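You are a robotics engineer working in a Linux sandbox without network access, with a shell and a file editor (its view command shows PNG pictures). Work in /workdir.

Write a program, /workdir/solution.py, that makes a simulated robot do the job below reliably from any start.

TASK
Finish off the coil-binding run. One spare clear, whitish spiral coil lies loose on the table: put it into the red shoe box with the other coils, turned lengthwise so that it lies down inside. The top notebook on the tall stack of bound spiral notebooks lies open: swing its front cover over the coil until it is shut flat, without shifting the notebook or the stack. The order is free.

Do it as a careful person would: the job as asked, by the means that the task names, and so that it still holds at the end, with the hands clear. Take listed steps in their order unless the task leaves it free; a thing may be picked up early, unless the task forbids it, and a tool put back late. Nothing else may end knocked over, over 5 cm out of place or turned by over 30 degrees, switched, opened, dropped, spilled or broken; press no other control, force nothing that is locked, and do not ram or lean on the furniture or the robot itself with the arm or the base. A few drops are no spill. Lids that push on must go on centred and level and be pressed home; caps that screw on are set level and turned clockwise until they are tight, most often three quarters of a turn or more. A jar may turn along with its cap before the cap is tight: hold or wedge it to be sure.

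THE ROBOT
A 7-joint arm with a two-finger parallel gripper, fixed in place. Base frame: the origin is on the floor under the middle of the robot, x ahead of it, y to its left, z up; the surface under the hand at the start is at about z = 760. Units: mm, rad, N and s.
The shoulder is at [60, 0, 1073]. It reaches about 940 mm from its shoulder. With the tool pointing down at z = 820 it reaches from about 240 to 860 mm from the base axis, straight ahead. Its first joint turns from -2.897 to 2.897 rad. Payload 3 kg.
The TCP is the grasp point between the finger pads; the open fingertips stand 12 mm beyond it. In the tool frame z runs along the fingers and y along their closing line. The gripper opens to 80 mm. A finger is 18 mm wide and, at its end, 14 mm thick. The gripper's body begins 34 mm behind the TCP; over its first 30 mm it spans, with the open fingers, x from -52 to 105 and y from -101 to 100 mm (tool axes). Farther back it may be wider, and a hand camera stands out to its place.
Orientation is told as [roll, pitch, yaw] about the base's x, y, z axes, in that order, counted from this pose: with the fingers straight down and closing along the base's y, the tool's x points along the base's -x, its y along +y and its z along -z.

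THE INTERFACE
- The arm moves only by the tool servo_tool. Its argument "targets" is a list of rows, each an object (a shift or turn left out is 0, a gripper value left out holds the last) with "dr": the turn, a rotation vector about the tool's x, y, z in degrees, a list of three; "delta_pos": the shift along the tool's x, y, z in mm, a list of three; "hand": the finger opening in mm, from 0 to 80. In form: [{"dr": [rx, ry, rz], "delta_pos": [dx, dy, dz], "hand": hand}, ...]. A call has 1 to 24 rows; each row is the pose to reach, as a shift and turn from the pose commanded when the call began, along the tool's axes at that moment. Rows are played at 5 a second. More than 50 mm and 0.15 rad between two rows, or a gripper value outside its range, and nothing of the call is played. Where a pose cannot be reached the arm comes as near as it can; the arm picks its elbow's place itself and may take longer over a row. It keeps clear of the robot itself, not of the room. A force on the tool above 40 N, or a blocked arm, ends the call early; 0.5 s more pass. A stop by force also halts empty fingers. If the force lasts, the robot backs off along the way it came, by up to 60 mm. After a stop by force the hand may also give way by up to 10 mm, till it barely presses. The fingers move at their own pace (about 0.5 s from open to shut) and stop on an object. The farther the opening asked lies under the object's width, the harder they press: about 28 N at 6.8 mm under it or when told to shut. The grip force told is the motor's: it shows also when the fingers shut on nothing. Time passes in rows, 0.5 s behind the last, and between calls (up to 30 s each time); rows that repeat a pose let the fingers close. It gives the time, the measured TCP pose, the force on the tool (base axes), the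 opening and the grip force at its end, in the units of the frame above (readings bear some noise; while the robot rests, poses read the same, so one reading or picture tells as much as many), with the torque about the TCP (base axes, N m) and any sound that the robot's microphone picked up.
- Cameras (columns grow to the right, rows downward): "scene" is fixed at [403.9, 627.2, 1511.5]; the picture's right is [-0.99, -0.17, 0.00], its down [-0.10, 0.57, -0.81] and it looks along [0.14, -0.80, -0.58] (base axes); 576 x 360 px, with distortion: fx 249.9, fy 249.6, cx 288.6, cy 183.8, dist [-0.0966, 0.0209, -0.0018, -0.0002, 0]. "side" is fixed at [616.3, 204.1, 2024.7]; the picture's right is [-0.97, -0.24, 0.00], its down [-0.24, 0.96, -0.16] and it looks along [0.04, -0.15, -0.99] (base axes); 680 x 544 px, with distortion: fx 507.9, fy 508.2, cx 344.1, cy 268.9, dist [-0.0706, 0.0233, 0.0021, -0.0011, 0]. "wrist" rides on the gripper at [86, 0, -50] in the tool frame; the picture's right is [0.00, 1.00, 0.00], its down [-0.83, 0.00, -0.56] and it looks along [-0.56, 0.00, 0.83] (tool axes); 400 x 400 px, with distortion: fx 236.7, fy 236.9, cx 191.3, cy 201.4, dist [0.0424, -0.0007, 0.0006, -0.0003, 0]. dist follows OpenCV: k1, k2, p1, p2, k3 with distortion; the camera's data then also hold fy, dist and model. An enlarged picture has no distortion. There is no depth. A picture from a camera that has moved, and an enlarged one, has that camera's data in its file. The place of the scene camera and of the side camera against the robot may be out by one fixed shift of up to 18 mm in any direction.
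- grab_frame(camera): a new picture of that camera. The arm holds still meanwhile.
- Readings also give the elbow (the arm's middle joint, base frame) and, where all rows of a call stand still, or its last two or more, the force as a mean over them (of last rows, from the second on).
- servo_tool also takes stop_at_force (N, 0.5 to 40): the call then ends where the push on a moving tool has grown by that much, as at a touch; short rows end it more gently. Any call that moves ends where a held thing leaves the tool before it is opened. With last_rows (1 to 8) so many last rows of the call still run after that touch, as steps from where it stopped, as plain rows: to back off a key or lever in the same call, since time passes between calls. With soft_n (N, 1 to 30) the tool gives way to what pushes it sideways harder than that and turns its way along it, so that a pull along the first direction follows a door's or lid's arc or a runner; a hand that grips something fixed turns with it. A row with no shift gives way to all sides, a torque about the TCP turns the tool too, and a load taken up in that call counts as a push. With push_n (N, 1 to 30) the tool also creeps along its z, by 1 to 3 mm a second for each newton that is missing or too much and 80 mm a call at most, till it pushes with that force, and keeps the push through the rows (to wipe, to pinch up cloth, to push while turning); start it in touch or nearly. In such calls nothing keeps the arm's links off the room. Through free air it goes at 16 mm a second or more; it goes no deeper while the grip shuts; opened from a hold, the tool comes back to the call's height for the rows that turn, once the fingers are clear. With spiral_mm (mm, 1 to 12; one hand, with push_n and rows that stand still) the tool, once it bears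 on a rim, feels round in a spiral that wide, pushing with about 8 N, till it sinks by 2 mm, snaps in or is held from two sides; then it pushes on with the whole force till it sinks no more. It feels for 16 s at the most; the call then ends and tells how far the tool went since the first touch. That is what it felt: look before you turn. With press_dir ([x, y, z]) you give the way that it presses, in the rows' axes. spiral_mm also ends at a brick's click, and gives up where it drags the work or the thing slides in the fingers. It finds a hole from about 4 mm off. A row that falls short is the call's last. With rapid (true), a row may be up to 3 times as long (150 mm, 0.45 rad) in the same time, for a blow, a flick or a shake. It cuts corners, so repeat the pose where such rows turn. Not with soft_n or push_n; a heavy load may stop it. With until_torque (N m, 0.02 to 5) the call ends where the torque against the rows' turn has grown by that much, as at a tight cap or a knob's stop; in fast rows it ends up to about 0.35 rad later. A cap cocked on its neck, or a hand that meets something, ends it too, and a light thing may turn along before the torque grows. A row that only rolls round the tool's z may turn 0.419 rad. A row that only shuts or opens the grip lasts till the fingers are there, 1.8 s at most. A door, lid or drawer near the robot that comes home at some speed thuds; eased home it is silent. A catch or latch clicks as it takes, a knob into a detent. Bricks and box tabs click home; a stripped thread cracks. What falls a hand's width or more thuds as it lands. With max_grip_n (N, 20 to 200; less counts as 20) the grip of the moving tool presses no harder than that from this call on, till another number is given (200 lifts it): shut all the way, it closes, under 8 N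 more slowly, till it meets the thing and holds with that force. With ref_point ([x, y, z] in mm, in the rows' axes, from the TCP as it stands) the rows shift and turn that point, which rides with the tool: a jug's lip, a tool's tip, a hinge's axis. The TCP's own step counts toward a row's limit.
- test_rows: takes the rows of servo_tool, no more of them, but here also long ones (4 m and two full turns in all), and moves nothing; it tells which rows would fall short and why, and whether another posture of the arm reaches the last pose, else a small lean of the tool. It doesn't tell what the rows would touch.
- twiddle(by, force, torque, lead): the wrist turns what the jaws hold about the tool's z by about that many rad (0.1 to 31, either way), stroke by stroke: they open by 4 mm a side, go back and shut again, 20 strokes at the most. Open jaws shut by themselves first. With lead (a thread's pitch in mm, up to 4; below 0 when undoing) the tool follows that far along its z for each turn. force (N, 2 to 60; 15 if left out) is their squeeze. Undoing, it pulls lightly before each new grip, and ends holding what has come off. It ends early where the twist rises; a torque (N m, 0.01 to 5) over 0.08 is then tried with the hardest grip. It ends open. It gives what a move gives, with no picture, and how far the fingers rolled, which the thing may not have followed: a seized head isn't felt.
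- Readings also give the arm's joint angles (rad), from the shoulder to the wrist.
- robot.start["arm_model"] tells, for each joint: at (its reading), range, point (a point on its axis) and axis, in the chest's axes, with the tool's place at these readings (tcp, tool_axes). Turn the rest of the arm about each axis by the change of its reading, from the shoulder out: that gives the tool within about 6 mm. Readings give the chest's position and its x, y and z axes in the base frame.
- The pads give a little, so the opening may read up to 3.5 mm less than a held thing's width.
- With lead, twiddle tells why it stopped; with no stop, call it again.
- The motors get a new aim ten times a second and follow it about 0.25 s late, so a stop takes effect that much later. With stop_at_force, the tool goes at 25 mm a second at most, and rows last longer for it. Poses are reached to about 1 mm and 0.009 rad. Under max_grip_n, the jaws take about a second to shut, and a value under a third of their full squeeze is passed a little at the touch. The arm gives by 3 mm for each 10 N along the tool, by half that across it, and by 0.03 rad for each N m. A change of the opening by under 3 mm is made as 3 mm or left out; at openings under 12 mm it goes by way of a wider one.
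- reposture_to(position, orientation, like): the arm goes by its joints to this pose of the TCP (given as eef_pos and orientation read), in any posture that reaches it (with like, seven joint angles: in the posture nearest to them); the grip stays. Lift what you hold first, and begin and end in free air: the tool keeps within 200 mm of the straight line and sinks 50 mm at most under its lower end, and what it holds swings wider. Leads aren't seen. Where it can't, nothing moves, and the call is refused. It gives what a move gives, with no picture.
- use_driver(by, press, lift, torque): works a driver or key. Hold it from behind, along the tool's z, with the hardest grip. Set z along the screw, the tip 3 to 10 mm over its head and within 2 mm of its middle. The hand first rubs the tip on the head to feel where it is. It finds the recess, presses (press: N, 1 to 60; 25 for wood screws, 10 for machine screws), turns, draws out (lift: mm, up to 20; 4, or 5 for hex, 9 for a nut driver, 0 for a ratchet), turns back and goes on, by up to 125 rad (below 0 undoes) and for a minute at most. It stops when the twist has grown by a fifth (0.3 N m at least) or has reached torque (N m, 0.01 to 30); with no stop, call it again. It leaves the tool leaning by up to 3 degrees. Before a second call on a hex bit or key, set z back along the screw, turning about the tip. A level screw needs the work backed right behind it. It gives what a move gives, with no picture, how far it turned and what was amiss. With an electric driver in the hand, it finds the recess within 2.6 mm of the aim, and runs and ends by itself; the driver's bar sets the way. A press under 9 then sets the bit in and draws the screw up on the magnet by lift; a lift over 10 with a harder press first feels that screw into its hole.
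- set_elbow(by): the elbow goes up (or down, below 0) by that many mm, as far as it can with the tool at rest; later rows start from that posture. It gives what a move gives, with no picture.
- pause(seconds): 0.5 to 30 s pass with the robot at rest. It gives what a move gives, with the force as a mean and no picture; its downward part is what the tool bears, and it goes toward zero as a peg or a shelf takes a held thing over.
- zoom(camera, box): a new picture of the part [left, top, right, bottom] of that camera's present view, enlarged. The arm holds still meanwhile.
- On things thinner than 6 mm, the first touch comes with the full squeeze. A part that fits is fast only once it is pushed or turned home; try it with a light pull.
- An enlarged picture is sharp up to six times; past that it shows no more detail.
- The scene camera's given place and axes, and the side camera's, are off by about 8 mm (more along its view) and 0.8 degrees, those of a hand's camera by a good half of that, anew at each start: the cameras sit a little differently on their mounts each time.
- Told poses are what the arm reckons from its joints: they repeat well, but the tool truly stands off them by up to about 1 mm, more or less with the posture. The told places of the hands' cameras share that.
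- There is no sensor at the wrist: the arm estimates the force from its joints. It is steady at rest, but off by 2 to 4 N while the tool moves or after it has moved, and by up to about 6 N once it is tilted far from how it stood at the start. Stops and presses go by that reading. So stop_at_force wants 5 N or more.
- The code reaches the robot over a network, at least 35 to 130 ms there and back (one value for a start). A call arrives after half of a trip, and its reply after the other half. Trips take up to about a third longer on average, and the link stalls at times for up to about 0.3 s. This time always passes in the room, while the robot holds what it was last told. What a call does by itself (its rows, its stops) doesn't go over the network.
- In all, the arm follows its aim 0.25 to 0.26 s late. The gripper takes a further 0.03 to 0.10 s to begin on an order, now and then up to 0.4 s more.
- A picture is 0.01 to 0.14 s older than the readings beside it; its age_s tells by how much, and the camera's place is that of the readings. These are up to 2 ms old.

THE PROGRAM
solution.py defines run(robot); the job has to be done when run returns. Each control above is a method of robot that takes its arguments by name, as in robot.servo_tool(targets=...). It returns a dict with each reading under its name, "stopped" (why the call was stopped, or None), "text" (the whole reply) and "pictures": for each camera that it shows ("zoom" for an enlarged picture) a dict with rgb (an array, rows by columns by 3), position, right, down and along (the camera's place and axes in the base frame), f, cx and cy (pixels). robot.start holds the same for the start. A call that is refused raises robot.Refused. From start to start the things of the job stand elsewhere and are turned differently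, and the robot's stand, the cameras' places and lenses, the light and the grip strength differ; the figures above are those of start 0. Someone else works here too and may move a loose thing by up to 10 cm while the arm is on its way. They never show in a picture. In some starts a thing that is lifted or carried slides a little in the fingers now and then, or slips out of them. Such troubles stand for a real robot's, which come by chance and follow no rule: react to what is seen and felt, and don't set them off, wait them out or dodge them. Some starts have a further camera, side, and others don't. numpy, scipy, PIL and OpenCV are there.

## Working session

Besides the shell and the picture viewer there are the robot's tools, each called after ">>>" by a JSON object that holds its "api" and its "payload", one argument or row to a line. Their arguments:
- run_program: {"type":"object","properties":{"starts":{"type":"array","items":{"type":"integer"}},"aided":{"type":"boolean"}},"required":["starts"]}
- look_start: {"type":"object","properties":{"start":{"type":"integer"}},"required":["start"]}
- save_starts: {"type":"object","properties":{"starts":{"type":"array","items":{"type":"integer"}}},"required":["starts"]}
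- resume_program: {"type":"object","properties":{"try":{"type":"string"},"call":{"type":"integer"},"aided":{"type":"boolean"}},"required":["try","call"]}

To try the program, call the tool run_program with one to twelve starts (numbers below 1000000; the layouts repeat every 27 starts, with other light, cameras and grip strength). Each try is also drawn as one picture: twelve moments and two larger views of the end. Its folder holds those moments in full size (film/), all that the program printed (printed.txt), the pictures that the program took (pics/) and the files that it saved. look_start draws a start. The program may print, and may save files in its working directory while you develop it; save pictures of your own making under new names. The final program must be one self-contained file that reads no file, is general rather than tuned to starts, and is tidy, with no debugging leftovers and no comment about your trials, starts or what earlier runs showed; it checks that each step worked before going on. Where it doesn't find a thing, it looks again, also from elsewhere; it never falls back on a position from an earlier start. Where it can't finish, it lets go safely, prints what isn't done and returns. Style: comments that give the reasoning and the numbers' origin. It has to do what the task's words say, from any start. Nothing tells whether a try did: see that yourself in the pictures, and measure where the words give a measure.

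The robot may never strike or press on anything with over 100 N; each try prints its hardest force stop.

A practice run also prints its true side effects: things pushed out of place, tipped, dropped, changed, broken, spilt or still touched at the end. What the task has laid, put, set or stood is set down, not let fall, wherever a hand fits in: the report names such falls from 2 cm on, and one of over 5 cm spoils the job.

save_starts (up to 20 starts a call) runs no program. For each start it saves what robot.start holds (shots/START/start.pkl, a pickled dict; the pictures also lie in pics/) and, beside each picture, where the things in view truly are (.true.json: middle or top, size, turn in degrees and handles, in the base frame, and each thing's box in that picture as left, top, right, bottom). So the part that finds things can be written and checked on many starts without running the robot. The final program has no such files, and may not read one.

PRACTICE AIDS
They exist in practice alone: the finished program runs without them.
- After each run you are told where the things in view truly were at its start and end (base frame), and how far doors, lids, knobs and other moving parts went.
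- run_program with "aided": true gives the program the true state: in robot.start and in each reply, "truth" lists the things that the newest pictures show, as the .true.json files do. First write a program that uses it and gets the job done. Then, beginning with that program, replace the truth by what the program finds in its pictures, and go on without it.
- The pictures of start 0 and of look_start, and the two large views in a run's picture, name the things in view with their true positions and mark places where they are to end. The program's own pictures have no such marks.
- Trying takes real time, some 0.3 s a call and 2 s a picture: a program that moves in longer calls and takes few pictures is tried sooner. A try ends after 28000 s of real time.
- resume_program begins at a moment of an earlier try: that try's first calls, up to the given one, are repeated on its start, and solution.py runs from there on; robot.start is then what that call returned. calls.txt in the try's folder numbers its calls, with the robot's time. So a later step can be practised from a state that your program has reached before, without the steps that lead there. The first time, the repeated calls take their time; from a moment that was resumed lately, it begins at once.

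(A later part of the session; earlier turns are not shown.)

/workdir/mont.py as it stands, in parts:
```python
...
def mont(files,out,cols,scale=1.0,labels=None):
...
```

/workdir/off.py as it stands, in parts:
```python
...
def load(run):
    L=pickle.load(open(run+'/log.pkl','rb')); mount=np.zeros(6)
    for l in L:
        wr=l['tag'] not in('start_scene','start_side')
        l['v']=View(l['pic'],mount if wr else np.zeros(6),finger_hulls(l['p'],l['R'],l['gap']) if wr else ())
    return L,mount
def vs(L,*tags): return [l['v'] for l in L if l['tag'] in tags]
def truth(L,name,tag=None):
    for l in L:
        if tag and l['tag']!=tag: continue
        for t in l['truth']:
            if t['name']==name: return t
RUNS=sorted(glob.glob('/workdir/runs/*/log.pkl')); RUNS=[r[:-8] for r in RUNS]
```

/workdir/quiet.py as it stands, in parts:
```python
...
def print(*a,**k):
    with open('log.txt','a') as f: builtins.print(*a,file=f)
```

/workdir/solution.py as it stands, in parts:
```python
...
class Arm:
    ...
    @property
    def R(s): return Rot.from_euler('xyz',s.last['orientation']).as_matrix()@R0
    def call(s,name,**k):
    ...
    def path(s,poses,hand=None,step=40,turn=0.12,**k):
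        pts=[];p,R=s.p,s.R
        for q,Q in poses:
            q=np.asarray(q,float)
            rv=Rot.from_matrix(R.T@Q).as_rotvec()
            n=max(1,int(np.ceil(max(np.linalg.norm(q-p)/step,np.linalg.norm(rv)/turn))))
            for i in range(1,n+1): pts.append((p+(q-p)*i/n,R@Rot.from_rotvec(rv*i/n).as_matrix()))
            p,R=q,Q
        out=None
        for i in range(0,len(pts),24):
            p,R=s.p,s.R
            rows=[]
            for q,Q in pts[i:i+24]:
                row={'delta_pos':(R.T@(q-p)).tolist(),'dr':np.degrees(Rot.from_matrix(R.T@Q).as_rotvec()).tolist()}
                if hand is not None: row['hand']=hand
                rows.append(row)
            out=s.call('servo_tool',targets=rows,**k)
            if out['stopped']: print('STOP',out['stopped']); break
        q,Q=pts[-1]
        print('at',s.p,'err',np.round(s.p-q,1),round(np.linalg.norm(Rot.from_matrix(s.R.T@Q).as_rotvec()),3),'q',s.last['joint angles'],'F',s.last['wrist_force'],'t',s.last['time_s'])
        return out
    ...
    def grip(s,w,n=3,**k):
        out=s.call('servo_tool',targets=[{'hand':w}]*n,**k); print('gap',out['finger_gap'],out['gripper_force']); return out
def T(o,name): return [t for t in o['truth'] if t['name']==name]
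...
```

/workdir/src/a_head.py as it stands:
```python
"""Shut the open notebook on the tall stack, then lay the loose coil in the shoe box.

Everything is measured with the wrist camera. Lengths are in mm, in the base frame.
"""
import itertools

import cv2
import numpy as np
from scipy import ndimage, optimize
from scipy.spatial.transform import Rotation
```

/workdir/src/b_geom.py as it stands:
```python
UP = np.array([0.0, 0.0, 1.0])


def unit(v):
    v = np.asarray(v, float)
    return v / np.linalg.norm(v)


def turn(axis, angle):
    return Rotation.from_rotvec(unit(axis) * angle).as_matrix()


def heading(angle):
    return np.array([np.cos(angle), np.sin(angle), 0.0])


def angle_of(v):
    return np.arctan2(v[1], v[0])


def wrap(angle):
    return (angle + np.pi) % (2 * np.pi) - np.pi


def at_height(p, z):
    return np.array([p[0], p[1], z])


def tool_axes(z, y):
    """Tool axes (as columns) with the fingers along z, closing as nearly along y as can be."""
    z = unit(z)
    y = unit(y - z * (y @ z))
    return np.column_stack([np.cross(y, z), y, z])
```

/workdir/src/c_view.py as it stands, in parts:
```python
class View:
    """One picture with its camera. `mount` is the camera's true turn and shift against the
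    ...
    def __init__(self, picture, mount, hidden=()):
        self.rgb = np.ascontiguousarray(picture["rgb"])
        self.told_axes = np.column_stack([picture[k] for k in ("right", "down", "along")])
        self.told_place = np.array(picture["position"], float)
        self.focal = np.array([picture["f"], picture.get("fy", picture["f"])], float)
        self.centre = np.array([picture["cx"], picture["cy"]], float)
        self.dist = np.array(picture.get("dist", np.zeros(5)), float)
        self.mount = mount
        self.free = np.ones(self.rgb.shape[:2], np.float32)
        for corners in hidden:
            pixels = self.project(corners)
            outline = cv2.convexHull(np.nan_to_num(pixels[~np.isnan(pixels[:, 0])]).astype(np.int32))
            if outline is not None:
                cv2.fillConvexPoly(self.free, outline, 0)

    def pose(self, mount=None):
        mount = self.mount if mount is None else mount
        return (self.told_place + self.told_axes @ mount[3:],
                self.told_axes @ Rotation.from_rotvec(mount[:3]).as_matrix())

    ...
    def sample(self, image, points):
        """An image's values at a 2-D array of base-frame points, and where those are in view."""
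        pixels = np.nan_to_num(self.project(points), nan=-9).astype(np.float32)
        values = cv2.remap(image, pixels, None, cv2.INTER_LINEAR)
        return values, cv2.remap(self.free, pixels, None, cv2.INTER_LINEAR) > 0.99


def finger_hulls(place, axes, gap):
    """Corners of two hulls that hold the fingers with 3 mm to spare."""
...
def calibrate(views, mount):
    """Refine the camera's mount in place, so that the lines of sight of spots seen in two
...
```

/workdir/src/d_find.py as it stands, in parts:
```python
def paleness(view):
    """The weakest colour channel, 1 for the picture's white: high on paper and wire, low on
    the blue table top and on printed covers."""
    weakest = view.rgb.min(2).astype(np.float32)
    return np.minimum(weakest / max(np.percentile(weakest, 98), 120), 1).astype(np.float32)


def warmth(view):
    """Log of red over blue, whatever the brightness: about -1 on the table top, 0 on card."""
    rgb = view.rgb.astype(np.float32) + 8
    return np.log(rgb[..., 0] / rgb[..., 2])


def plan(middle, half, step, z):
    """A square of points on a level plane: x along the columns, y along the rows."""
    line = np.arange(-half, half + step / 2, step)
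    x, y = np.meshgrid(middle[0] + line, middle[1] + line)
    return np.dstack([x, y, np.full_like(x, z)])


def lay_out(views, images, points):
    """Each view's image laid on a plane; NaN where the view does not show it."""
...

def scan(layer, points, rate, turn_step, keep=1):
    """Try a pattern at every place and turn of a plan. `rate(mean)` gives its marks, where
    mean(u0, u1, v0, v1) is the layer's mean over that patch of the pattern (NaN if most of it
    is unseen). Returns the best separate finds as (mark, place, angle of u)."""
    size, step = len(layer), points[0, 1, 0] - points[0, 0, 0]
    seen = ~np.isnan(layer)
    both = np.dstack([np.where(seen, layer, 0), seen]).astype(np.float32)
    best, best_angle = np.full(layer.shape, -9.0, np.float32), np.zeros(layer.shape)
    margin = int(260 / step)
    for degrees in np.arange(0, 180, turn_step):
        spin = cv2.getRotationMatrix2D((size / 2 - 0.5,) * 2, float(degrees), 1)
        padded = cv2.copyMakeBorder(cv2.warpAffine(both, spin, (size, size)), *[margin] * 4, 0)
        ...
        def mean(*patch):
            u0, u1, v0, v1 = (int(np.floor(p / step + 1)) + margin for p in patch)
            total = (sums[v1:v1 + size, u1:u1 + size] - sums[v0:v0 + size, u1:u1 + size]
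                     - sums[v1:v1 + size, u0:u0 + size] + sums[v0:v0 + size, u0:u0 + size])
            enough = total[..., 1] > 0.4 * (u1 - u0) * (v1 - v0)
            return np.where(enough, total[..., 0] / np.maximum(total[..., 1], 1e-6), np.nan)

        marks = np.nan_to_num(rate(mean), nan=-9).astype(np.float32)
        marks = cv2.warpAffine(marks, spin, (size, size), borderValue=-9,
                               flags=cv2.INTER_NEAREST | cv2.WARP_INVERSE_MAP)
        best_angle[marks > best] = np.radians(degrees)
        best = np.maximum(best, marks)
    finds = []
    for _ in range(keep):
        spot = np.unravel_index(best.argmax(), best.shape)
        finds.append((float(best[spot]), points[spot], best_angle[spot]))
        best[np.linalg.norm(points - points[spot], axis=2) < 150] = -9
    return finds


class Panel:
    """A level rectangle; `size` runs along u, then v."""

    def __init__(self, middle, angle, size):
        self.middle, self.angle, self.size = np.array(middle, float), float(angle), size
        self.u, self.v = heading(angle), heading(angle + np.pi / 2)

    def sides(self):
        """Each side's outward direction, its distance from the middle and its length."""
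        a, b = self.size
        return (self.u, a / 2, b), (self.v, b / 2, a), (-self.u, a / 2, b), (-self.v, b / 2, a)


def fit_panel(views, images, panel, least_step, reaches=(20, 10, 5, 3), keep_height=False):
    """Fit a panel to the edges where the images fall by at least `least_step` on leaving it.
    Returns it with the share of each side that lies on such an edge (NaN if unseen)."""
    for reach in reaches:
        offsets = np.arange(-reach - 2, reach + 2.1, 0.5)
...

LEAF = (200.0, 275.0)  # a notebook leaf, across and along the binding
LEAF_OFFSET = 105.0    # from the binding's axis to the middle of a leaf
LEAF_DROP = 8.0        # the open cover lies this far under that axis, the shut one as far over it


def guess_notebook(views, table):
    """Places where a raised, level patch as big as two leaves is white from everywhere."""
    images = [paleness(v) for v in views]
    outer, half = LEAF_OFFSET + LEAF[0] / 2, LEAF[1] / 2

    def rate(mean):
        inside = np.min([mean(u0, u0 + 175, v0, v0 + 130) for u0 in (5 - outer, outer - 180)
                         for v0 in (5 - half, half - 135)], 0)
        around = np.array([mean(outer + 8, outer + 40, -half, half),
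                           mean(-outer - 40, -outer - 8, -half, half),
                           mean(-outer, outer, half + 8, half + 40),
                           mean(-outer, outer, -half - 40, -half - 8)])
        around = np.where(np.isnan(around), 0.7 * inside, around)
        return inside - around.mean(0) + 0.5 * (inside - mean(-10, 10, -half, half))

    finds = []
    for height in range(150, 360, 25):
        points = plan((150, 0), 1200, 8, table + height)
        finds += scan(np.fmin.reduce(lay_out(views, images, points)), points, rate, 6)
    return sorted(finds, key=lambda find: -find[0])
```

```bash
cd /workdir && python3 - <<'EOF'
import re
s=open('src/d_find.py').read()
i=s.index('LEAF = (200.0')
open('src/d_find.py','w').write(s[:i])
open('src/e1_book.py','w').write('''LEAF = (200.0, 275.0)  # a notebook leaf, across and along the binding
LEAF_OFFSET = 105.0    # from the binding's axis to the middle of a leaf
LEAF_DROP = 8.0        # the open cover lies this far under that axis, the shut one as far over it


class Notebook:
    """`hinge` is the middle of the binding's axis, `along` runs along it away from the robot
    and `outward` from it across the open cover."""

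    def __init__(self, hinge, outward):
        self.hinge, self.outward = hinge, outward
        self.along = np.cross(outward, UP) * np.sign(np.cross(outward, UP) @ (hinge - SHOULDER))
        self.page = Panel(hinge - LEAF_OFFSET * outward + LEAF_DROP * UP, angle_of(outward), LEAF)


def guess_notebook(views, table, middle=(150, 0), half=1200):
    """Places where a raised, level patch as big as two leaves is white from everywhere."""
    images = [paleness(v) for v in views]
    a, b = LEAF_OFFSET + LEAF[0] / 2, LEAF[1] / 2

    def rate(mean):
        inside = np.min([mean(u, u + 175, v, v + 130) for u in (5 - a, a - 180)
                         for v in (5 - b, b - 135)], 0)
        around = border(mean, a, b, 8, 40)
        around = np.where(np.isnan(around), 0.7 * inside, around)
        binding = mean(-10, 10, -b, b)
        return inside - around.mean(0) + 0.5 * (inside - binding)

    finds = []
    for height in range(150, 360, 25):  # any stack that is taller than the shoe box
        points = plan(middle, half, 8, table + height)
        finds += scan(np.fmin.reduce(lay_out(views, images, points)), points, rate, 6)
    return sorted(finds, key=lambda find: -find.mark)


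def fit_notebook(views, guess):
    """The open notebook near a guess, or None. Its lower leaf is the cover."""
    images = [paleness(v) for v in views]
    fits = [fit_panel(views, images, Panel(guess.place + side * heading(guess.angle), guess.angle, LEAF),
                      0.08, (30, 20, 10, 5, 3)) for side in (-LEAF_OFFSET, LEAF_OFFSET)]
    (cover, edges), (page, _) = sorted(fits, key=lambda fit: fit[0].middle[2])
    apart = cover.middle - page.middle
    if np.all(edges > 0.5) and abs(abs(apart @ cover.u) - 2 * LEAF_OFFSET) < 20 and -30 < apart[2] < -6:
        outward = cover.u * np.sign(apart @ cover.u)
        return Notebook(cover.middle - LEAF_OFFSET * outward + LEAF_DROP * UP, outward)
    return None


def lies_shut(views, book):
    """Whether a printed face lies flat where the white page was. Two pictures laid on that
    plane agree only if the print is within a few mm of it."""
    u, v = np.meshgrid(np.arange(-80, 81, 2.0), np.arange(-115, 116, 2.0))
    points = book.page.middle + u[..., None] * book.page.u + v[..., None] * book.page.v
    layers = lay_out(views, [paleness(view) for view in views], points)
    first, second = layers[:, np.isfinite(layers).all(0)]
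    return len(first) > u.size / 2 and np.median(first) < 0.7 and np.corrcoef(first, second)[0, 1] > 0.7


''')
s=open('src/d_find.py').read()
s=s.replace('''def scan(layer''','''Guess = collections.namedtuple("Guess", "mark place angle")


def scan(layer''').replace("Returns the best separate finds as (mark, place, angle of u).","Returns the best separate finds, with the angle of u.")
s=s.replace("finds.append((float(best[spot]), points[spot], best_angle[spot]))","finds.append(Guess(best[spot], points[spot], best_angle[spot]))")
s=s.replace('''class Panel:''','''def border(mean, a, b, near, far):
    """Means of four strips that lie `near` to `far` outside a rectangle of half sizes a, b."""
    return np.array([mean(a + near, a + far, -b, b), mean(-a - far, -a - near, -b, b),
                     mean(-a, a, b + near, b + far), mean(-a, a, -b - far, -b - near)])


class Panel:''')
open('src/d_find.py','w').write(s)
s=open('src/a_head.py').read().replace('import itertools','import collections\nimport itertools')
open('src/a_head.py','w').write(s)
s=open('src/b_geom.py').read().replace('UP = np.array([0.0, 0.0, 1.0])\n','UP = np.array([0.0, 0.0, 1.0])\nSHOULDER = np.array([60.0, 0.0, 1073.0])\n')
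s=s.replace('''def wrap(angle):''','''def bearing(p):
    return angle_of(p - SHOULDER)


def wrap(angle):''')
open('src/b_geom.py','w').write(s)
EOF
git init -q . 2>/dev/null; mv src/e_coil.py src/e2_coil.py; mv src/f_box.py src/e3_box.py
cat > src/e2_coil.py <<'EOF'
COIL_LENGTH, COIL_HALF = 287.0, 15.0  # its length and half its outer width
COIL_RADIUS, COIL_PITCH = 13.9, 9.69  # of the wire's middle line, a right-handed helix


class Coil:
    """A straight coil; `match` tells how clearly pictures showed its turns there."""

    def __init__(self, middle, direction, match=0.0):
        self.middle, self.direction, self.match = np.array(middle, float), unit(direction), match

    def ends(self):
        return self.middle + np.outer((-0.5, 0.5), self.direction * COIL_LENGTH)


def glints(view):
    """How far narrow things stand out in red, where the ground around them is blue."""
    rgb = np.log(cv2.GaussianBlur(view.rgb.astype(np.float32), (0, 0), 0.7) + 12)
    ground = cv2.morphologyEx(rgb, cv2.MORPH_OPEN, np.ones((13, 13)))
    on_blue = np.clip((ground[..., 2] - ground[..., 0] - 0.15) / 0.15, 0, 1)
    return np.minimum(rgb[..., 0] - ground[..., 0], 0.6) * on_blue


def guess_coil(views, table, middle=(150, 0), half=900):
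    """Places on the table where a band of the coil's size is full of glints."""
    points = plan(middle, half, 4, table + COIL_HALF)
    layers = lay_out(views, [glints(v) for v in views], points)
    count = np.isfinite(layers).sum(0)
    layer = np.where(count > 0, np.nansum(layers, 0) / np.maximum(count, 1), np.nan)

    def rate(mean):
        band = np.min([mean(u, u + 70, v, v + 12) for u in (-140, -70, 0, 70) for v in (-12, 0)], 0)
        return band - np.fmax(mean(-140, 140, 22, 38), mean(-140, 140, -38, -22))

    return scan(layer, points, rate, 3, keep=4)


def winding(view, coil, beyond=0):
    """Brightness on the coil's surface, weighed against its helix. Gives ten places to a turn
    along it, for each a complex number whose angle is the helix's roll, and the share of that
    ring which is in view."""
    along = np.arange(-COIL_LENGTH / 2 - beyond, COIL_LENGTH / 2 + beyond, COIL_PITCH / 10)
    around = np.linspace(0, 2 * np.pi, 20, endpoint=False)
    x, y, z = tool_axes(coil.direction, np.array([0.01, 0.02, 1.0])).T
    ring = COIL_RADIUS * (np.outer(np.cos(around), x) + np.outer(np.sin(around), y))
    values, seen = view.sample(view.log_red, coil.middle + along[:, None, None] * z + ring)
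    seen = ndimage.minimum_filter1d(seen, 11, axis=0)
    ripple = np.clip((values - ndimage.uniform_filter1d(values, 10, axis=0)) / 0.2, -1, 1) * seen
    helix = np.exp(1j * (2 * np.pi * along[:, None] / COIL_PITCH - around))
    return along, (ripple * helix).mean(1), seen.mean(1)


def turns_shown(views, coil):
    """About how many mm of clear helix the pictures show on a coil."""
    return sum(abs(winding(view, coil)[1].sum()) for view in views)


def fit_coil(views, coil, ways, reach=12):
    """Shift each end of a coil along the directions `ways` (the first by up to `reach`) until
    its turns match the pictures best, then slide it lengthwise to where the turns end.
    Close pictures of a coil match by 0.3 to 0.4, those of other things by 0.01."""
    def moved(shifts):
        ends = coil.ends() + np.reshape(shifts, (-1, 2)).T @ np.array(ways)
        return Coil(ends.mean(0), ends[1] - ends[0])

    def mismatch(shifts):
        return -turns_shown(views, moved(shifts))

    steps = np.arange(-reach, reach + 1, 6.0)
    start = min((np.r_[a, b, np.zeros(2 * len(ways) - 2)] for a in steps for b in steps), key=mismatch)
    simplex = start + np.r_[[0 * start], 3 * np.eye(len(start))]
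    coil = moved(optimize.minimize(mismatch, start, method="Nelder-Mead", options={
        "initial_simplex": simplex, "xatol": 0.3, "fatol": 0.05}).x)

    agreement = shown = 0
    for view in views:
        along, signal, seen = winding(view, coil, beyond=70)
        inner = np.abs(along) < COIL_LENGTH / 2
        agreement += np.real(signal * np.exp(-1j * np.angle(signal[inner].sum())))
        shown += seen
    if (shown[inner] > 0.3).sum() < 60:
        return coil
    # Each place votes for being coil by how far it exceeds 40 % of the coil's own level.
    level = agreement[inner].sum() / shown[inner].sum()
    votes = np.convolve(agreement - 0.4 * level * shown, np.ones(inner.sum()), "same")
    slide = along[np.where(np.abs(along) < 70, votes - 1e-3 * level * np.abs(along), -np.inf).argmax()]
    thirds = np.array_split(np.flatnonzero((np.abs(along - slide) < COIL_LENGTH / 2) & (shown > 0.3)), 3)
    match = min(agreement[part].sum() / max(shown[part].sum(), 1) for part in thirds)
    return Coil(coil.middle + slide * coil.direction, coil.direction, match)


def fit_lying_coil(views, guess):
    return fit_coil(views, Coil(guess.place, heading(guess.angle)), [heading(guess.angle + np.pi / 2)])


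def clutter(views, points, coil):
    """Where on a plan above the table no picture shows the table top through it."""
    colours = [np.dstack([warmth(v), np.log((v.rgb[..., 1] + 8.0) / (v.rgb[..., 2] + 8.0))]) for v in views]
    layers = np.stack([lay_out(views, [c[..., k].astype(np.float32) for c in colours], points)
                       for k in (0, 1)], -1)
    offset = points - coil.middle
    aside = np.abs(offset @ np.cross(UP, coil.direction))
    near = (aside < 70) & (np.abs(offset @ coil.direction) < COIL_LENGTH / 2)
    table_colour = np.nanmedian(layers[:, near].reshape(-1, 2), 0)
    bare = (np.abs(layers - table_colour) < (0.3, 0.12)).all(-1).any(0) | (near & (aside < 22))
    return ndimage.binary_opening(~bare, np.ones((5, 5)))  # paper strips are narrower


EOF
cat > src/e3_box.py <<'EOF'
BOX = (315.0, 185.0)  # the shoe box's rim, outside
BOX_HEIGHT, BOX_WALL = 112.0, 3.0


def cardness(view):
    """0 on the box's bare inside and rim, falling towards both its red outside and the table."""
    return -np.minimum(np.abs(warmth(view) - 0.2), 0.9)


def guess_box(views, table, middle=(150, 0), half=900):
    """Places at rim height where a frame of bare card of the box's size has table around it.
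    One side may have the floor behind it, which has the colour of card."""
    points = plan(middle, half, 6, table + BOX_HEIGHT)
    layers = lay_out(views, [cardness(v) for v in views], points)
    a, b = BOX[0] / 2, BOX[1] / 2

    def rate(mean):
        steps = border(mean, a, b, -21, -3) - border(mean, a, b, 3, 21)
        return np.sort(np.nan_to_num(steps), 0)[:3].mean(0)

    return scan(np.fmin.reduce(layers), points, rate, 4, keep=3)


def fit_box(views, guess):
    """The box's rim near a guess, or None."""
    images = [cardness(v) for v in views]
    free, edges = fit_panel(views, images, Panel(guess.place, guess.angle, BOX), 0.2)
    if np.sum(edges > 0.5) < 3 or abs(free.middle[2] - guess.place[2]) > 15:
        return None
    start = Panel(at_height(free.middle, guess.place[2]), free.angle, BOX)
    return fit_panel(views, images, start, 0.2, (5, 3), keep_height=True)[0]


EOF
python3 - <<'EOF'
s=open('/workdir/src/c_view.py').read()
s=s.replace('''        self.mount = mount
''','''        self.mount = mount
        self.log_red = np.log(self.rgb[..., 0].astype(np.float32) + 12)
''')
open('/workdir/src/c_view.py','w').write(s.rstrip()+'\n\n\n')
EOF
cat > t10.py <<'EOF'
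from off import *
M=pickle.load(open('mounts.pkl','rb')); tiles=[]
for r in RUNS:
    L,m=load(r); m[:]=M[r]; s=r.split('/')[-1]
    c=truth(L,'notebook cover'); V=vs(L,'book'); t0=time.time()
    g=guess_notebook(V,760,np.array(c['pivot'])+[40,-30,0],480)[0]
    b=fit_notebook(V,g)
    print(s,g.mark,g.place-c['pivot'],round(np.degrees(g.angle)),b and (b.hinge-c['pivot'],round(np.degrees(angle_of(b.along)),1)),round(time.time()-t0,1),end=' ')
    def corr(views,dz):
        u, v = np.meshgrid(np.arange(-80, 81, 2.0), np.arange(-115, 116, 2.0))
        points = b.page.middle + u[..., None] * b.page.u + v[..., None] * b.page.v+UP*dz
        layers = lay_out(views, [paleness(view) for view in views], points)
        first, second = layers[:, np.isfinite(layers).all(0)]
        return round(float(np.corrcoef(first, second)[0, 1]),2),round(float(np.median(first)),2)
    print(lies_shut(vs(L,'shut'),b),lies_shut(V[::2],b),[corr(vs(L,'shut'),dz)[0] for dz in(-8,-4,-2,0,2,4,8)],corr(vs(L,'shut'),0)[1],corr(V[::2],0))
    k=truth(L,'binding coil'); co=Coil(k['centre'],heading(np.radians(k['yaw']+90))); P=plan(co.middle,300,5,805)
    cl=clutter(vs(L,'coil'),P,co); v=vs(L,'coil')[0]; im=v.sample(v.rgb,P)[0][:,:,::-1].copy(); im[cl,2]=255; tiles.append(im)
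from mont import mont
mont(tiles,'v/a.png',5,2.5)
EOF
python3 t10.py
```

```text
007_start0 0.87670237 [ 16.   2. -10.] 90 (array([-1.5,  2.4,  1.7]), np.float64(-1.0)) 0.5 True False [0.77, 0.92, 0.97, 0.97, 0.92, 0.84, 0.68] 0.46 (0.1, 1.0)
007_start12 0.664786 [ -8.  -6. -10.] 42 (array([-2.8,  0.5, -0.7]), np.float64(-46.0)) 0.5 True False [0.73, 0.88, 0.94, 0.97, 0.95, 0.89, 0.73] 0.31 (0.65, 0.85)
008_start1 0.741578 [  0.   2. -10.] 90 (array([-1.7,  1.6,  0.1]), np.float64(-1.1)) 0.5 True False [0.69, 0.85, 0.93, 0.97, 0.93, 0.85, 0.68] 0.33 (0.75, 0.89)
008_start10 0.82690084 [  8.   2. -10.] 90 (array([-1.7,  0.8,  1.6]), np.float64(-1.0)) 0.5 True False [0.77, 0.92, 0.97, 0.98, 0.94, 0.87, 0.71] 0.39 (0.09, 1.0)
008_start19 0.62567544 [  8.   2. -10.] 90 (array([ 0.1,  1.4, -0.8]), np.float64(-1.1)) 0.5 True False [0.77, 0.92, 0.97, 0.99, 0.95, 0.88, 0.72] 0.31 (0.86, 0.9)
008_start2 0.5609595 [  0.  -6. -10.] 90 (array([-0.7, -0.5, -0.3]), np.float64(-1.0)) 0.5 True False [0.67, 0.81, 0.89, 0.95, 0.91, 0.81, 0.65] 0.3 (0.77, 0.84)
008_start3 0.8458575 [  8.   2. -10.] 90 (array([-0.2, -0.1, -0.9]), np.float64(-1.0)) 0.5 True False [0.76, 0.9, 0.95, 0.96, 0.91, 0.84, 0.69] 0.42 (0.62, 0.98)
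008_start4 0.65617514 [  0.   2. -10.] 90 (array([-1.9,  1.3, -0.1]), np.float64(-0.9)) 0.4 True False [0.7, 0.84, 0.91, 0.95, 0.93, 0.87, 0.71] 0.37 (0.93, 0.89)
008_start5 0.5559408 [  0.   2. -10.] 42 (array([ 0.6, -1.3,  1.4]), np.float64(-46.0)) 0.4 True False [0.79, 0.93, 0.97, 0.96, 0.91, 0.83, 0.66] 0.29 (0.85, 0.77)
008_start7 0.5668504 [  8.  -6. -10.] 90 (array([-1.3, -1.5,  1.1]), np.float64(-1.0)) 0.5 True False [0.74, 0.89, 0.95, 0.98, 0.95, 0.88, 0.71] 0.29 (0.66, 0.8)
```

View /workdir/v/a.png

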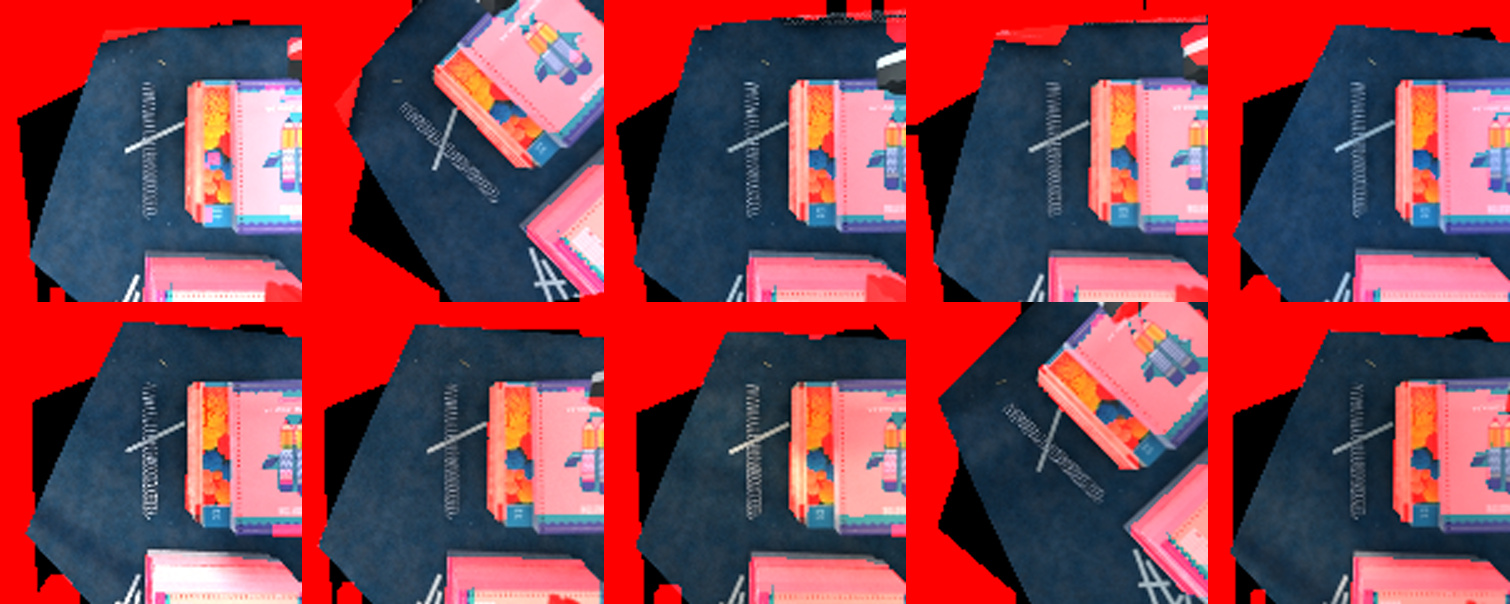

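```bash
cd /workdir && sed -i 's/\[0, 1\] > 0.7$/[0, 1] > 0.8/' src/e1_book.py && cat > src/g_arm.py <<'EOF'
class Trouble(Exception):
    """A step did not work out."""


CAMERA = np.array([86.0, 0.0, -50.0])  # the wrist camera, in tool axes
CAMERA_TILT = np.radians(34.2)         # between its line of sight and the fingers
TOUCH = 6                              # N; the force estimate is off by up to 4 N in motion


def wrist_twist(place, axes):
    """How far the last joint is from the middle of its range, where the tool's yaw is 45
    degrees left of its bearing. It can go 2.8 rad either way."""
    return wrap(angle_of(axes[:, 1]) - np.pi / 2 - bearing(place) - np.pi / 4)


def camera_pose(eye, target, yaw):
    """The tool pose that shows a target 14 degrees over the picture's middle, which is the
    middle of the part that the fingers leave free."""
    sight = unit(target - eye)
    right = tool_axes(sight, heading(yaw + np.pi / 2))[:, 1]
    axes = tool_axes(turn(right, CAMERA_TILT - np.radians(14)) @ sight, right)
    return eye - axes @ CAMERA, axes


class Arm:
    def __init__(self, robot):
        self.robot = robot
        self.mount = np.zeros(6)
        self.read(robot.start)

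    def read(self, reply):
        self.place = np.array(reply["eef_pos"], float)
        self.axes = Rotation.from_euler("xyz", reply["orientation"]).as_matrix() * (-1, 1, -1)
        self.gap = reply["finger_gap"]
        return reply.get("stopped")

    def follow(self, poses, step=40, hand=None, **options):
        """Go through poses in straight lines. Returns why the arm stopped early, or None."""
        rows, (place, axes) = [], (self.place, self.axes)
        for goal, goal_axes in poses:
            spin = Rotation.from_matrix(axes.T @ goal_axes).as_rotvec()
            count = int(max(np.linalg.norm(goal - place) / step, np.linalg.norm(spin) / 0.12)) + 1
            rows += [(place + (goal - place) * part, axes @ Rotation.from_rotvec(spin * part).as_matrix())
                     for part in np.arange(1, count + 1) / count]
            place, axes = goal, goal_axes
        for first in range(0, len(rows), 24):
            targets = [{"delta_pos": ((place - self.place) @ self.axes).tolist(),
                        "dr": Rotation.from_matrix(self.axes.T @ axes).as_rotvec(degrees=True).tolist(),
                        **({} if hand is None else {"hand": hand})}
                       for place, axes in rows[first:first + 24]]
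            stopped = self.read(self.robot.servo_tool(targets=targets, **options))
            if stopped:
                return stopped
        return None

    def sweep(self, poses, **options):
        """Go through poses in free air, where any stop means trouble."""
        stopped = self.follow(poses, **options)
        if stopped:
            raise Trouble(stopped)

    def go(self, place, axes=None, **options):
        """Move in free air. A wide turn is split, so that it keeps to the wrist's range."""
        axes = self.axes if axes is None else axes
        swing = (wrist_twist(place, axes) - wrist_twist(self.place, self.axes)
                 + wrap(bearing(place) - bearing(self.place)))
        halfway = [((self.place + place) / 2, turn(UP, swing / 2) @ self.axes)] if abs(swing) > 2.5 else []
        self.sweep(halfway + [(place, axes)], **options)

    def rise(self, height):
        if self.place[2] < height:
            self.go(at_height(self.place, height))

    def feel(self, place, axes=None):
        """Move slowly towards a place until something is touched. Returns the distance left.
        A stop may be the noise of the force estimate, so it counts once it repeats."""
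        axes = self.axes if axes is None else axes
        for _ in range(4):
            before = self.place
            stopped = self.follow([(place, axes)], stop_at_force=TOUCH)
            if not stopped or np.linalg.norm(self.place - before) < 4:
                break
        return np.linalg.norm(place - self.place)

    def grip(self, opening):
        """The gentlest grip there is, 20 N, carries the coil; it takes 7 rows to close."""
        self.read(self.robot.servo_tool(targets=[{"hand": opening}] * 7, max_grip_n=20))

    def lift_elbow(self):
        """The elbow drifts sideways over long moves; high up it is clear of the stack."""
        self.read(self.robot.set_elbow(by=200))

    def picture(self):
        picture = self.robot.grab_frame(camera="wrist")["pictures"]["wrist"]
        return View(picture, self.mount, finger_hulls(self.place, self.axes, self.gap))

    def close_up(self):
        """An enlarged picture around the spot that camera_pose aims at."""
        picture = self.robot.zoom(camera="wrist", box=[70, 20, 310, 260])["pictures"]["zoom"]
        return View(picture, self.mount)


EOF
cat > src/h_plan.py <<'EOF'
FORK = 44.0  # finger opening round the cover: it rests on one finger and is never squeezed


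def cover_pose(book, angle, finger, out=0.0):
    """The tool pose that forks the cover's near outer corner when it is `angle` degrees from
    open. `finger` is where the corner lies between the fingers, from 1 (on the one that lifts
    it) to -1 (on the one that lowers it); `out` draws the fork off the cover's edge."""
    axis = np.cross(book.outward, UP)
    swing = turn(axis, np.radians(angle))
    corner = (book.hinge - LEAF[1] / 2 * book.along
              + swing @ ((LEAF_OFFSET + LEAF[0] / 2 + out) * book.outward - LEAF_DROP * UP))
    # Over the upright cover the fingers point down and 30 degrees away from the robot. The hand
    # rolls only two thirds as far as the cover, so its wide body stays off the stack.
    left = np.cross(UP, book.along)
    upright = tool_axes(book.along * np.sin(np.pi / 6) - UP * np.cos(np.pi / 6), left)
    axes = turn(axis, np.radians(angle - 90) * 2 / 3) @ upright
    depth = 5 * swing @ book.outward - axes @ (8, finger * FORK / 2 * (left @ book.outward), -16)
    return corner + depth, axes


BODY = 34.0              # from the TCP back to the gripper's body
GRIP_OFFSET = 100.0      # from the coil's middle to where it is held
GRIP_DEPTH = 9.0         # the coil's axis lies this far beyond the TCP, as the table allows
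SLOPE = np.radians(9)    # of the coil against the tool's x, so that its far end is set down first


def leaning(direction, toward, roll):
    """Tool axes with x along a level direction and the fingers rolled `toward` one side."""
    z = toward * np.sin(roll) - UP * np.cos(roll)
    return tool_axes(z, np.cross(z, direction))


def held_coil(place, axes, depth, slope):
    """The coil in a hand at this pose."""
    direction = axes @ (np.cos(slope), 0, np.sin(slope))
    return Coil(place + axes[:, 2] * depth + GRIP_OFFSET * direction, direction)


def plan_grasps(coil, views, table):
    """Tool poses (on the coil's axis) that take it near one end, best first. Leaning the hand
    raises one end of its wide body over whatever stands beside the coil."""
    points = plan(coil.middle, 300, 5, table + 45)
    blocked = clutter(views, points, coil)
    x, y = np.meshgrid(np.arange(-65, 116, 10.0), np.arange(-110, 111, 10.0))
    underside = np.column_stack([x.ravel(), y.ravel(), np.full(x.size, -BODY - GRIP_DEPTH)])
    options = []
    for direction, degrees in itertools.product((coil.direction, -coil.direction), (0, 13, -13, 20, -20)):
        place = coil.middle - GRIP_OFFSET * direction
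        axes = leaning(direction, np.cross(UP, direction), np.radians(degrees)) @ turn((0, 1, 0), SLOPE)
        body = place + underside @ axes.T
        column, row = np.round((body - points[0, 0])[:, :2].T / 5).astype(int)
        risk = np.sum(blocked[row, column] * np.exp((table + 60 - body[:, 2]) / 15))
        options.append((risk + abs(degrees) / 13 + (wrist_twist(place, axes) / 1.5) ** 6, place, axes))
    return [option[1:] for option in sorted(options, key=lambda option: option[0])]


ROLL = np.radians(23)  # the hand is wider than the box; rolled this far, one end of it dips in


def plan_drop(box, book):
    """The hand's pose with the coil as low in the box as the rim allows."""
    options = []
    for direction, toward in itertools.product((box.u, -box.u), (box.v, -box.v)):
        # The gripper's body is lopsided: its +y end needs the hand nearer to the wall.
        from_wall = 38.0 if leaning(direction, toward, ROLL)[:, 1] @ toward < 0 else 44.0
        # The far end is aimed a quarter of the way across, between the first two coils.
        far = COIL_LENGTH / 2 + GRIP_OFFSET
        skew = (BOX[1] / 4 - from_wall + far * np.sin(SLOPE) * np.sin(ROLL)) / far
        spin = turn(np.cross(toward, direction), skew)
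        axes = spin @ leaning(direction, toward, ROLL)
        sunk = (BODY + GRIP_DEPTH + from_wall * np.sin(ROLL)) / np.cos(ROLL)
        # The coil has 22 mm of play lengthwise; the body needs 15 of them at the held end.
        place = (box.middle - (GRIP_OFFSET - 4) * direction + (BOX[1] / 2 - BOX_WALL - from_wall) * toward
                 - sunk * UP - GRIP_DEPTH * axes[:, 2])
        # Near the robot, fingers that point away from it would straighten the wrist.
        outward = unit(at_height(place - SHOULDER, 0))
        reach = (place - SHOULDER) @ outward
        cost = (wrist_twist(place, axes) / 1.7) ** 6 + max(toward @ outward, 0) * np.exp((500 - reach) / 80)
        if book:
            wrist = place - 230 * axes[:, 2] + 25 * axes[:, 0]
            cost += np.exp((125 - book.page.distance(wrist)) / 15)
        options.append((cost, place, axes, toward))
    return min(options, key=lambda option: option[0])[1:]


EOF
python3 - <<'EOF'
s=open('/workdir/src/d_find.py').read()
s=s.replace('''(-self.v, b / 2, a)
''','''(-self.v, b / 2, a)

    def distance(self, point):
        """How far a point lies outside it, seen from above."""
        offset = np.abs(np.array([self.u, self.v]) @ (point - self.middle))
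        return np.linalg.norm(np.maximum(offset - np.array(self.size) / 2, 0))
''')
open('/workdir/src/d_find.py','w').write(s)
EOF
cat > src/i_job.py <<'EOF'
class Job:
    def __init__(self, robot):
        self.arm = Arm(robot)
        self.table = 760.0  # as told, until it is measured
        self.views, self.overview = [], []
        self.book = self.box = None

    # Looking

    def look_from(self, stations, close_up=False):
        """Pictures from each (eye, target, yaw), with the open hand."""
        views = []
        for station in stations:
            self.arm.go(*camera_pose(*station))
            self.views.append(self.arm.picture())
            views += [self.views[-1]] + ([self.arm.close_up()] if close_up else [])
        return views

    def survey(self, spread):
        """Three pictures outward and three downward, `spread` rad to either side. They also
        give the camera's true mount and the table's height."""
        side = 1 if self.arm.place[1] > 0 else -1
        foot = at_height(SHOULDER, self.table)
        stations = [(foot + 320 * heading(0.55 * k * side) + 620 * UP,
                     foot + reach * heading(spread * k * side) + height * UP, spread * k * side)
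                    for reach, height, order in ((760, 150, (1, 0, -1)), (430, 0, (-1, 0, 1)))
                    for k in order]
        self.overview = self.look_from(stations)
        heights = calibrate(self.overview, self.arm.mount)[:, 2]
        heights = heights[np.abs(heights - self.table) < 100]
        if len(heights) > 30:
            crowd = np.abs(heights[:, None] - heights) < 8
            self.table = float(np.median(heights[crowd[crowd.sum(1).argmax()]]))

    def look_down_at(self, target, close_up=False):
        """Two pictures from 520 mm over the table, which is above all that stands on it."""
        self.arm.rise(self.table + 300)
        angle = bearing(target)
        reach = np.clip(np.linalg.norm((target - SHOULDER)[:2]), 320, 560)
        eye = at_height(SHOULDER, self.table + 520) + reach * heading(angle)
        return self.look_from([(eye + 70 * side * heading(angle + np.pi / 2), target,
                                angle + 0.3 + 0.5 * side) for side in (-1, 1)], close_up)

    def search(self, name, guess, measure, hint=None):
        """Measure a thing where it last was, else where the overview suggests, else where new
        and wider surveys do."""
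        found = None if hint is None else measure(hint)
        for spread in (None, 0.8, 1.3):
            if found:
                break
            if spread:
                self.arm.rise(self.table + 450)
                self.survey(spread)
            found = next(filter(None, map(measure, guess(self.overview)[:2])), None)
        if not found:
            raise Trouble(f"{name} was not found")
        return found

    # The notebook

    def book_stations(self, target, along, sides):
        left = np.cross(UP, along)
        return [(target - along * (260 + 70 * abs(side)) + left * 130 * side + UP * (290 + 40 * abs(side)),
                 target, angle_of(along) - 0.35 * side) for side in sides]

    def measure_notebook(self, guess):
        for _ in range(2):
            along = heading(guess.angle + np.pi / 2)
            along *= np.sign(along @ (guess.place - SHOULDER))
            target = at_height(guess.place, max(guess.place[2], self.table + 240))
            views = self.look_from(self.book_stations(target, along, (-1, 0, 1)))
            calibrate(self.views[-12:], self.arm.mount)
            guess = guess_notebook(views, self.table, guess.place, 480)[0]
            book = fit_notebook(views, guess)
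            if book or guess.mark < 0.3:
                return book
        return None

    def swing_cover(self):
        """Slide the open fingers over the cover's corner, raise it on one finger and, past the
        upright, let it down on the other."""
        arm, book = self.arm, self.book
        arm.lift_elbow()
        place, axes = cover_pose(book, 0, 0.36, out=60)
        arm.go(place + 120 * UP, axes, hand=FORK)
        arm.go(place, axes)
        if arm.feel(*cover_pose(book, 0, 0.36)) > 5:
            arm.go(place, axes)
            raise Trouble("the fingers did not pass round the cover")
        arm.sweep([cover_pose(book, angle, np.clip((95 - angle) / 20, -1, 1)) for angle in range(0, 131, 5)])
        arm.sweep([cover_pose(book, angle, -1) for angle in np.arange(132.5, 173, 2.5)])
        # Only the finger's own thickness is left under the cover when it slides out.
        arm.sweep([cover_pose(book, angle, -1, out) for angle, out in ((173, 10), (175, 22), (175, 45))], step=5)
        arm.go(arm.place + 130 * UP, hand=80)

    def shut_notebook(self):
        for _ in range(3):
            self.book = self.search("the open notebook", lambda views: guess_notebook(views, self.table),
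                                    self.measure_notebook)
            try:
                self.swing_cover()
            except Trouble as trouble:
                print("Swinging the cover:", trouble)
                self.arm.rise(self.book.hinge[2] + 250)
                continue
            stations = self.book_stations(self.book.page.middle, self.book.along, (-1, 1))
            if lies_shut(self.look_from(stations), self.book):
                return
        raise Trouble("the cover did not stay shut")

    # The coil

    def measure_box(self, guess):
        target = guess.place
        for _ in range(2):
            views = self.look_down_at(target)
            guess = guess_box(views, self.table, target, 360)[0]
            box = fit_box(views, guess)
            if box or guess.mark < 0.15:
                return box
            target = guess.place
        return None

    def find_box(self):
        hint = self.box and Guess(0, self.box.middle, self.box.angle)
        self.box = self.search("the shoe box", lambda views: guess_box(views, self.table),
                               self.measure_box, hint)

    def coil_guesses(self, views, *area):
        """Guesses outside the box, those that show a helix first."""
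        guesses = [guess for guess in guess_coil(views, self.table, *area) if self.box.distance(guess.place) > 0]
        return sorted(guesses, key=lambda guess: -fit_lying_coil(views, guess).match)

    def measure_coil(self, guess):
        views = self.look_down_at(guess.place, close_up=True)
        calibrate(self.views[-12:], self.arm.mount)
        for guess in self.coil_guesses(views[::2], guess.place, 400)[:1]:
            coil = fit_lying_coil(views, guess)
            if coil.match > 0.15:
                return coil, views[::2]
        return None

    def pick(self, coil, views):
        """Take the coil near one end. False if it is not where it was seen or got away."""
        arm = self.arm
        arm.lift_elbow()
        for place, axes in plan_grasps(coil, views, self.table)[:3]:
            fingers = axes[:, 2]
            arm.go(place - 220 * fingers, axes, hand=48)
            # It may have been moved meanwhile, so look again on the way down.
            for distance in (110, 45, -5):
                seen = fit_coil([arm.picture()], Coil(place + GRIP_OFFSET * axes @ (np.cos(SLOPE), 0, np.sin(SLOPE)),
                                                      coil.direction), [np.cross(UP, coil.direction)])
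                if seen.match < 0.15 or np.linalg.norm(seen.ends() - coil.ends(), axis=1).max() > 12:
                    arm.go(place - 220 * fingers)
                    return False
                if distance == 110:
                    arm.go(place - distance * fingers)
                elif arm.feel(place - distance * fingers) > 22:
                    break
            else:
                arm.go(place - GRIP_DEPTH * fingers)
                arm.grip(0)
                if abs(arm.gap - 2 * COIL_HALF + 1.5) < 4:
                    arm.go(arm.place - 40 * fingers, step=20)
                    return True
                arm.grip(48)
                arm.go(place - 220 * fingers)
                return False
            arm.go(place - 220 * fingers)
        return False

    def in_hand(self):
        """How deep and how steep the coil lies in the fingers; it may turn between the pads."""
        arm = self.arm
        if arm.gap < COIL_HALF:
            raise Trouble("the coil slipped out of the fingers")
        view = arm.picture()
        depth, slope = optimize.brute(
            lambda hold: -turns_shown([view], held_coil(arm.place, arm.axes, *hold)),
            (slice(1, 26, 4), slice(-0.2, 1.2, 0.035)))
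        return view, depth, slope

    def box_unmoved(self, view):
        box, edges = fit_panel([view], [cardness(view)], self.box, 0.2, (10, 5, 3), keep_height=True)
        return (np.any(edges > 0.45) and np.linalg.norm(box.middle - self.box.middle) < 6
                and abs(box.angle - self.box.angle) < 0.03)

    def carry(self):
        """Bring the coil over the box, lengthwise. Returns the pose for letting it go."""
        arm = self.arm
        height = self.table + BOX_HEIGHT + 90
        arm.rise(height)
        for _ in range(3):
            place, axes, toward = plan_drop(self.box, self.book)
            # Turn on the way, where the coil and the hand sweep clear of the tall stack.
            middle = held_coil(arm.place, arm.axes, GRIP_DEPTH, SLOPE).middle
            pivot = at_height((middle + self.box.middle) / 2, height)
            if self.book:
                pivot -= self.book.along * max(0, (pivot - self.book.hinge) @ self.book.along + LEAF[1] / 2 + 220)
            offset = held_coil(np.zeros(3), np.eye(3), GRIP_DEPTH, SLOPE).middle
            arm.go(pivot - arm.axes @ offset)
            arm.go(pivot - axes @ offset, axes)
            arm.lift_elbow()
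            self.in_hand()
            arm.go(at_height(place, height), axes)
            view, depth, slope = self.in_hand()
            if self.box_unmoved(view):
                return place, axes, toward
            self.find_box()
        raise Trouble("the box did not stay in one place")

    def lay_in(self, place, axes, toward):
        arm = self.arm
        arm.go(place + 90 * UP, axes, step=25)
        left = arm.feel(place - 10 * UP) - 10
        view, depth, slope = self.in_hand()
        coil = held_coil(arm.place, arm.axes, depth, slope)
        arm.grip(38)
        arm.rise(self.table + 240)
        arm.grip(80)
        return coil

    def lies_in_box(self, coil):
        views = self.look_down_at(self.box.middle, close_up=True)
        start = Coil(at_height(coil.middle, self.table + 20), at_height(coil.direction, 0))
        coil = fit_coil(views, start, [self.box.v, UP], reach=24)
        return coil.match > 0.08 and all(self.box.distance(end) == 0 and end[2] < self.box.middle[2] - 40
                                         for end in coil.ends())

    def stow_coil(self):
        self.arm.lift_elbow()
        self.find_box()
        hint = None
        for _ in range(5):
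            coil, views = self.search("the loose coil", self.coil_guesses, self.measure_coil, hint)
            hint = Guess(0, coil.middle, 0)
            try:
                if self.pick(coil, views) and self.lies_in_box(self.lay_in(*self.carry())):
                    return
            except Trouble as trouble:
                print("Moving the coil:", trouble)
                hint = Guess(0, at_height(self.arm.place, self.table), 0)
                self.let_go()
        raise Trouble("it could not be brought there")

    def let_go(self):
        self.arm.grip(80)
        self.arm.rise(self.table + 300)


def run(robot):
    job = Job(robot)
    job.survey(0.8)
    for step, what in ((job.shut_notebook, "shutting the notebook"), (job.stow_coil, "putting the coil in the box")):
        try:
            step()
        except (Trouble, robot.Refused) as trouble:
            print(f"Not done: {what} ({trouble}).")
            job.let_go()
EOF
cat > dev.py <<'EOF'


# ---------------- development tracing
import pickle as _pk, sys as _sys, builtins as _b, functools as _ft, time as _tm
np.set_printoptions(precision=1, suppress=True, linewidth=200)
_LOG=[]; _ST={'t':0,'truth':None}
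def _say(*a):
    with open('log.txt','a') as f: _b.print('%6.1f'%_ST['t'],*a,file=f)
def print(*a): _say('PRINT',*a); _b.print(*a)
def _fmt(x):
    if isinstance(x,Coil): return 'Coil(%s %.1f° el %.1f m=%.2f)'%(x.middle,np.degrees(angle_of(x.direction)),np.degrees(np.arcsin(x.direction[2])),x.match)
    if isinstance(x,Panel): return 'Panel(%s %.1f°)'%(x.middle,np.degrees(x.angle))
    if isinstance(x,Notebook): return 'Book(%s %.1f°)'%(x.hinge,np.degrees(angle_of(x.along)))
    if isinstance(x,Guess): return 'G(%.2f %s %.0f°)'%(x.mark,x.place,np.degrees(x.angle))
    if isinstance(x,View): return 'V'
    if isinstance(x,np.ndarray) and x.shape==(3,3): return 'R(x%s z%s)'%(np.round(x[:,0],2).tolist(),np.round(x[:,2],2).tolist())
    if isinstance(x,np.ndarray) and x.size>8: return 'arr%s'%(x.shape,)
    if isinstance(x,np.ndarray) and x.size==4: return str(np.round(x,2).tolist())
    if isinstance(x,(list,tuple)): return '['+', '.join(_fmt(y) for y in x[:3])+']'
    if isinstance(x,(float,np.floating)): return '%.2f'%x
    return str(x)
def _trace(owner,name):
    f=owner[name] if isinstance(owner,dict) else getattr(owner,name)
    @_ft.wraps(f)
    def g(*a,**k):
        try: r=f(*a,**k)
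        except Exception as e: _say(name,'RAISED',repr(e)); raise
        _say(name,'->',_fmt(r)); return r
    if isinstance(owner,dict): owner[name]=g
    else: setattr(owner,name,g)
for _n in 'guess_notebook fit_notebook lies_shut guess_box fit_box fit_panel guess_coil fit_coil plan_grasps plan_drop calibrate'.split():
    if _n in globals(): _trace(globals(),_n)
for _n in 'pick in_hand box_unmoved lay_in lies_in_box swing_cover let_go'.split():
    if hasattr(Job,_n): _trace(Job,_n)
_trace(Arm,'feel')
class _Spy:
    def __init__(s,r): s._r=r; s.start=r.start; s.Refused=r.Refused; s.last=r.start
    def __getattr__(s,n):
        def f(**k):
            o=getattr(s._r,n)(**k); fr=_sys._getframe(1); names=[]
            while fr:
                if isinstance(fr.f_locals.get('self'),Job): names.append(fr.f_code.co_name)
                fr=fr.f_back
            if 'eef_pos' in o:
                s.last=o; _ST['t']=o['time_s']
                if o.get('stopped') or 'short' in o['text'] or 'near' in o['text']: _say('   STOP',names[:1],o['eef_pos'],o['stopped'] or o['text'][:300],o['wrist_force'])
                _say('      .',n,names[:1],o['eef_pos'],'q',np.round(o['joint angles'],2).tolist(),'gap',o['finger_gap'],'el',o.get('elbow'))
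            else:
                l=s.last
                _LOG.append(dict(tag=([x for x in names if x not in('look_from','look_down_at')]+['?'])[0],zoom=n=='zoom',pic=list(o['pictures'].values())[0],p=np.array(l['eef_pos']),R=Rotation.from_euler('xyz',l['orientation']).as_matrix()*(-1,1,-1),gap=l['finger_gap'],truth=o.get('truth',[]),t=_ST['t']))
                if o.get('truth'): _say('   truth',[(t['name'][:4],t.get('pivot',t['centre']),t.get('yaw',t.get('now'))) for t in o['truth']])
            return o
        return f
_run=run
def run(robot):
    try: _run(_Spy(robot))
    finally: _pk.dump(_LOG,open('log.pkl','wb'))
_sv=Job.survey
def _survey(self,*a): _sv(self,*a); _say('table %.1f'%self.table,'mount',np.round(self.arm.mount*[57,57,57,1,1,1],2).tolist())
Job.survey=_survey
EOF
cat > mk.sh <<'EOF'
cd /workdir; cat src/*.py > final.py; if [ "$1" = final ]; then cp final.py solution.py; else cat final.py dev.py > solution.py; fi; python3 -c "import solution"
EOF
sh mk.sh; wc -l solution.py
```

```text
1002 solution.py
```

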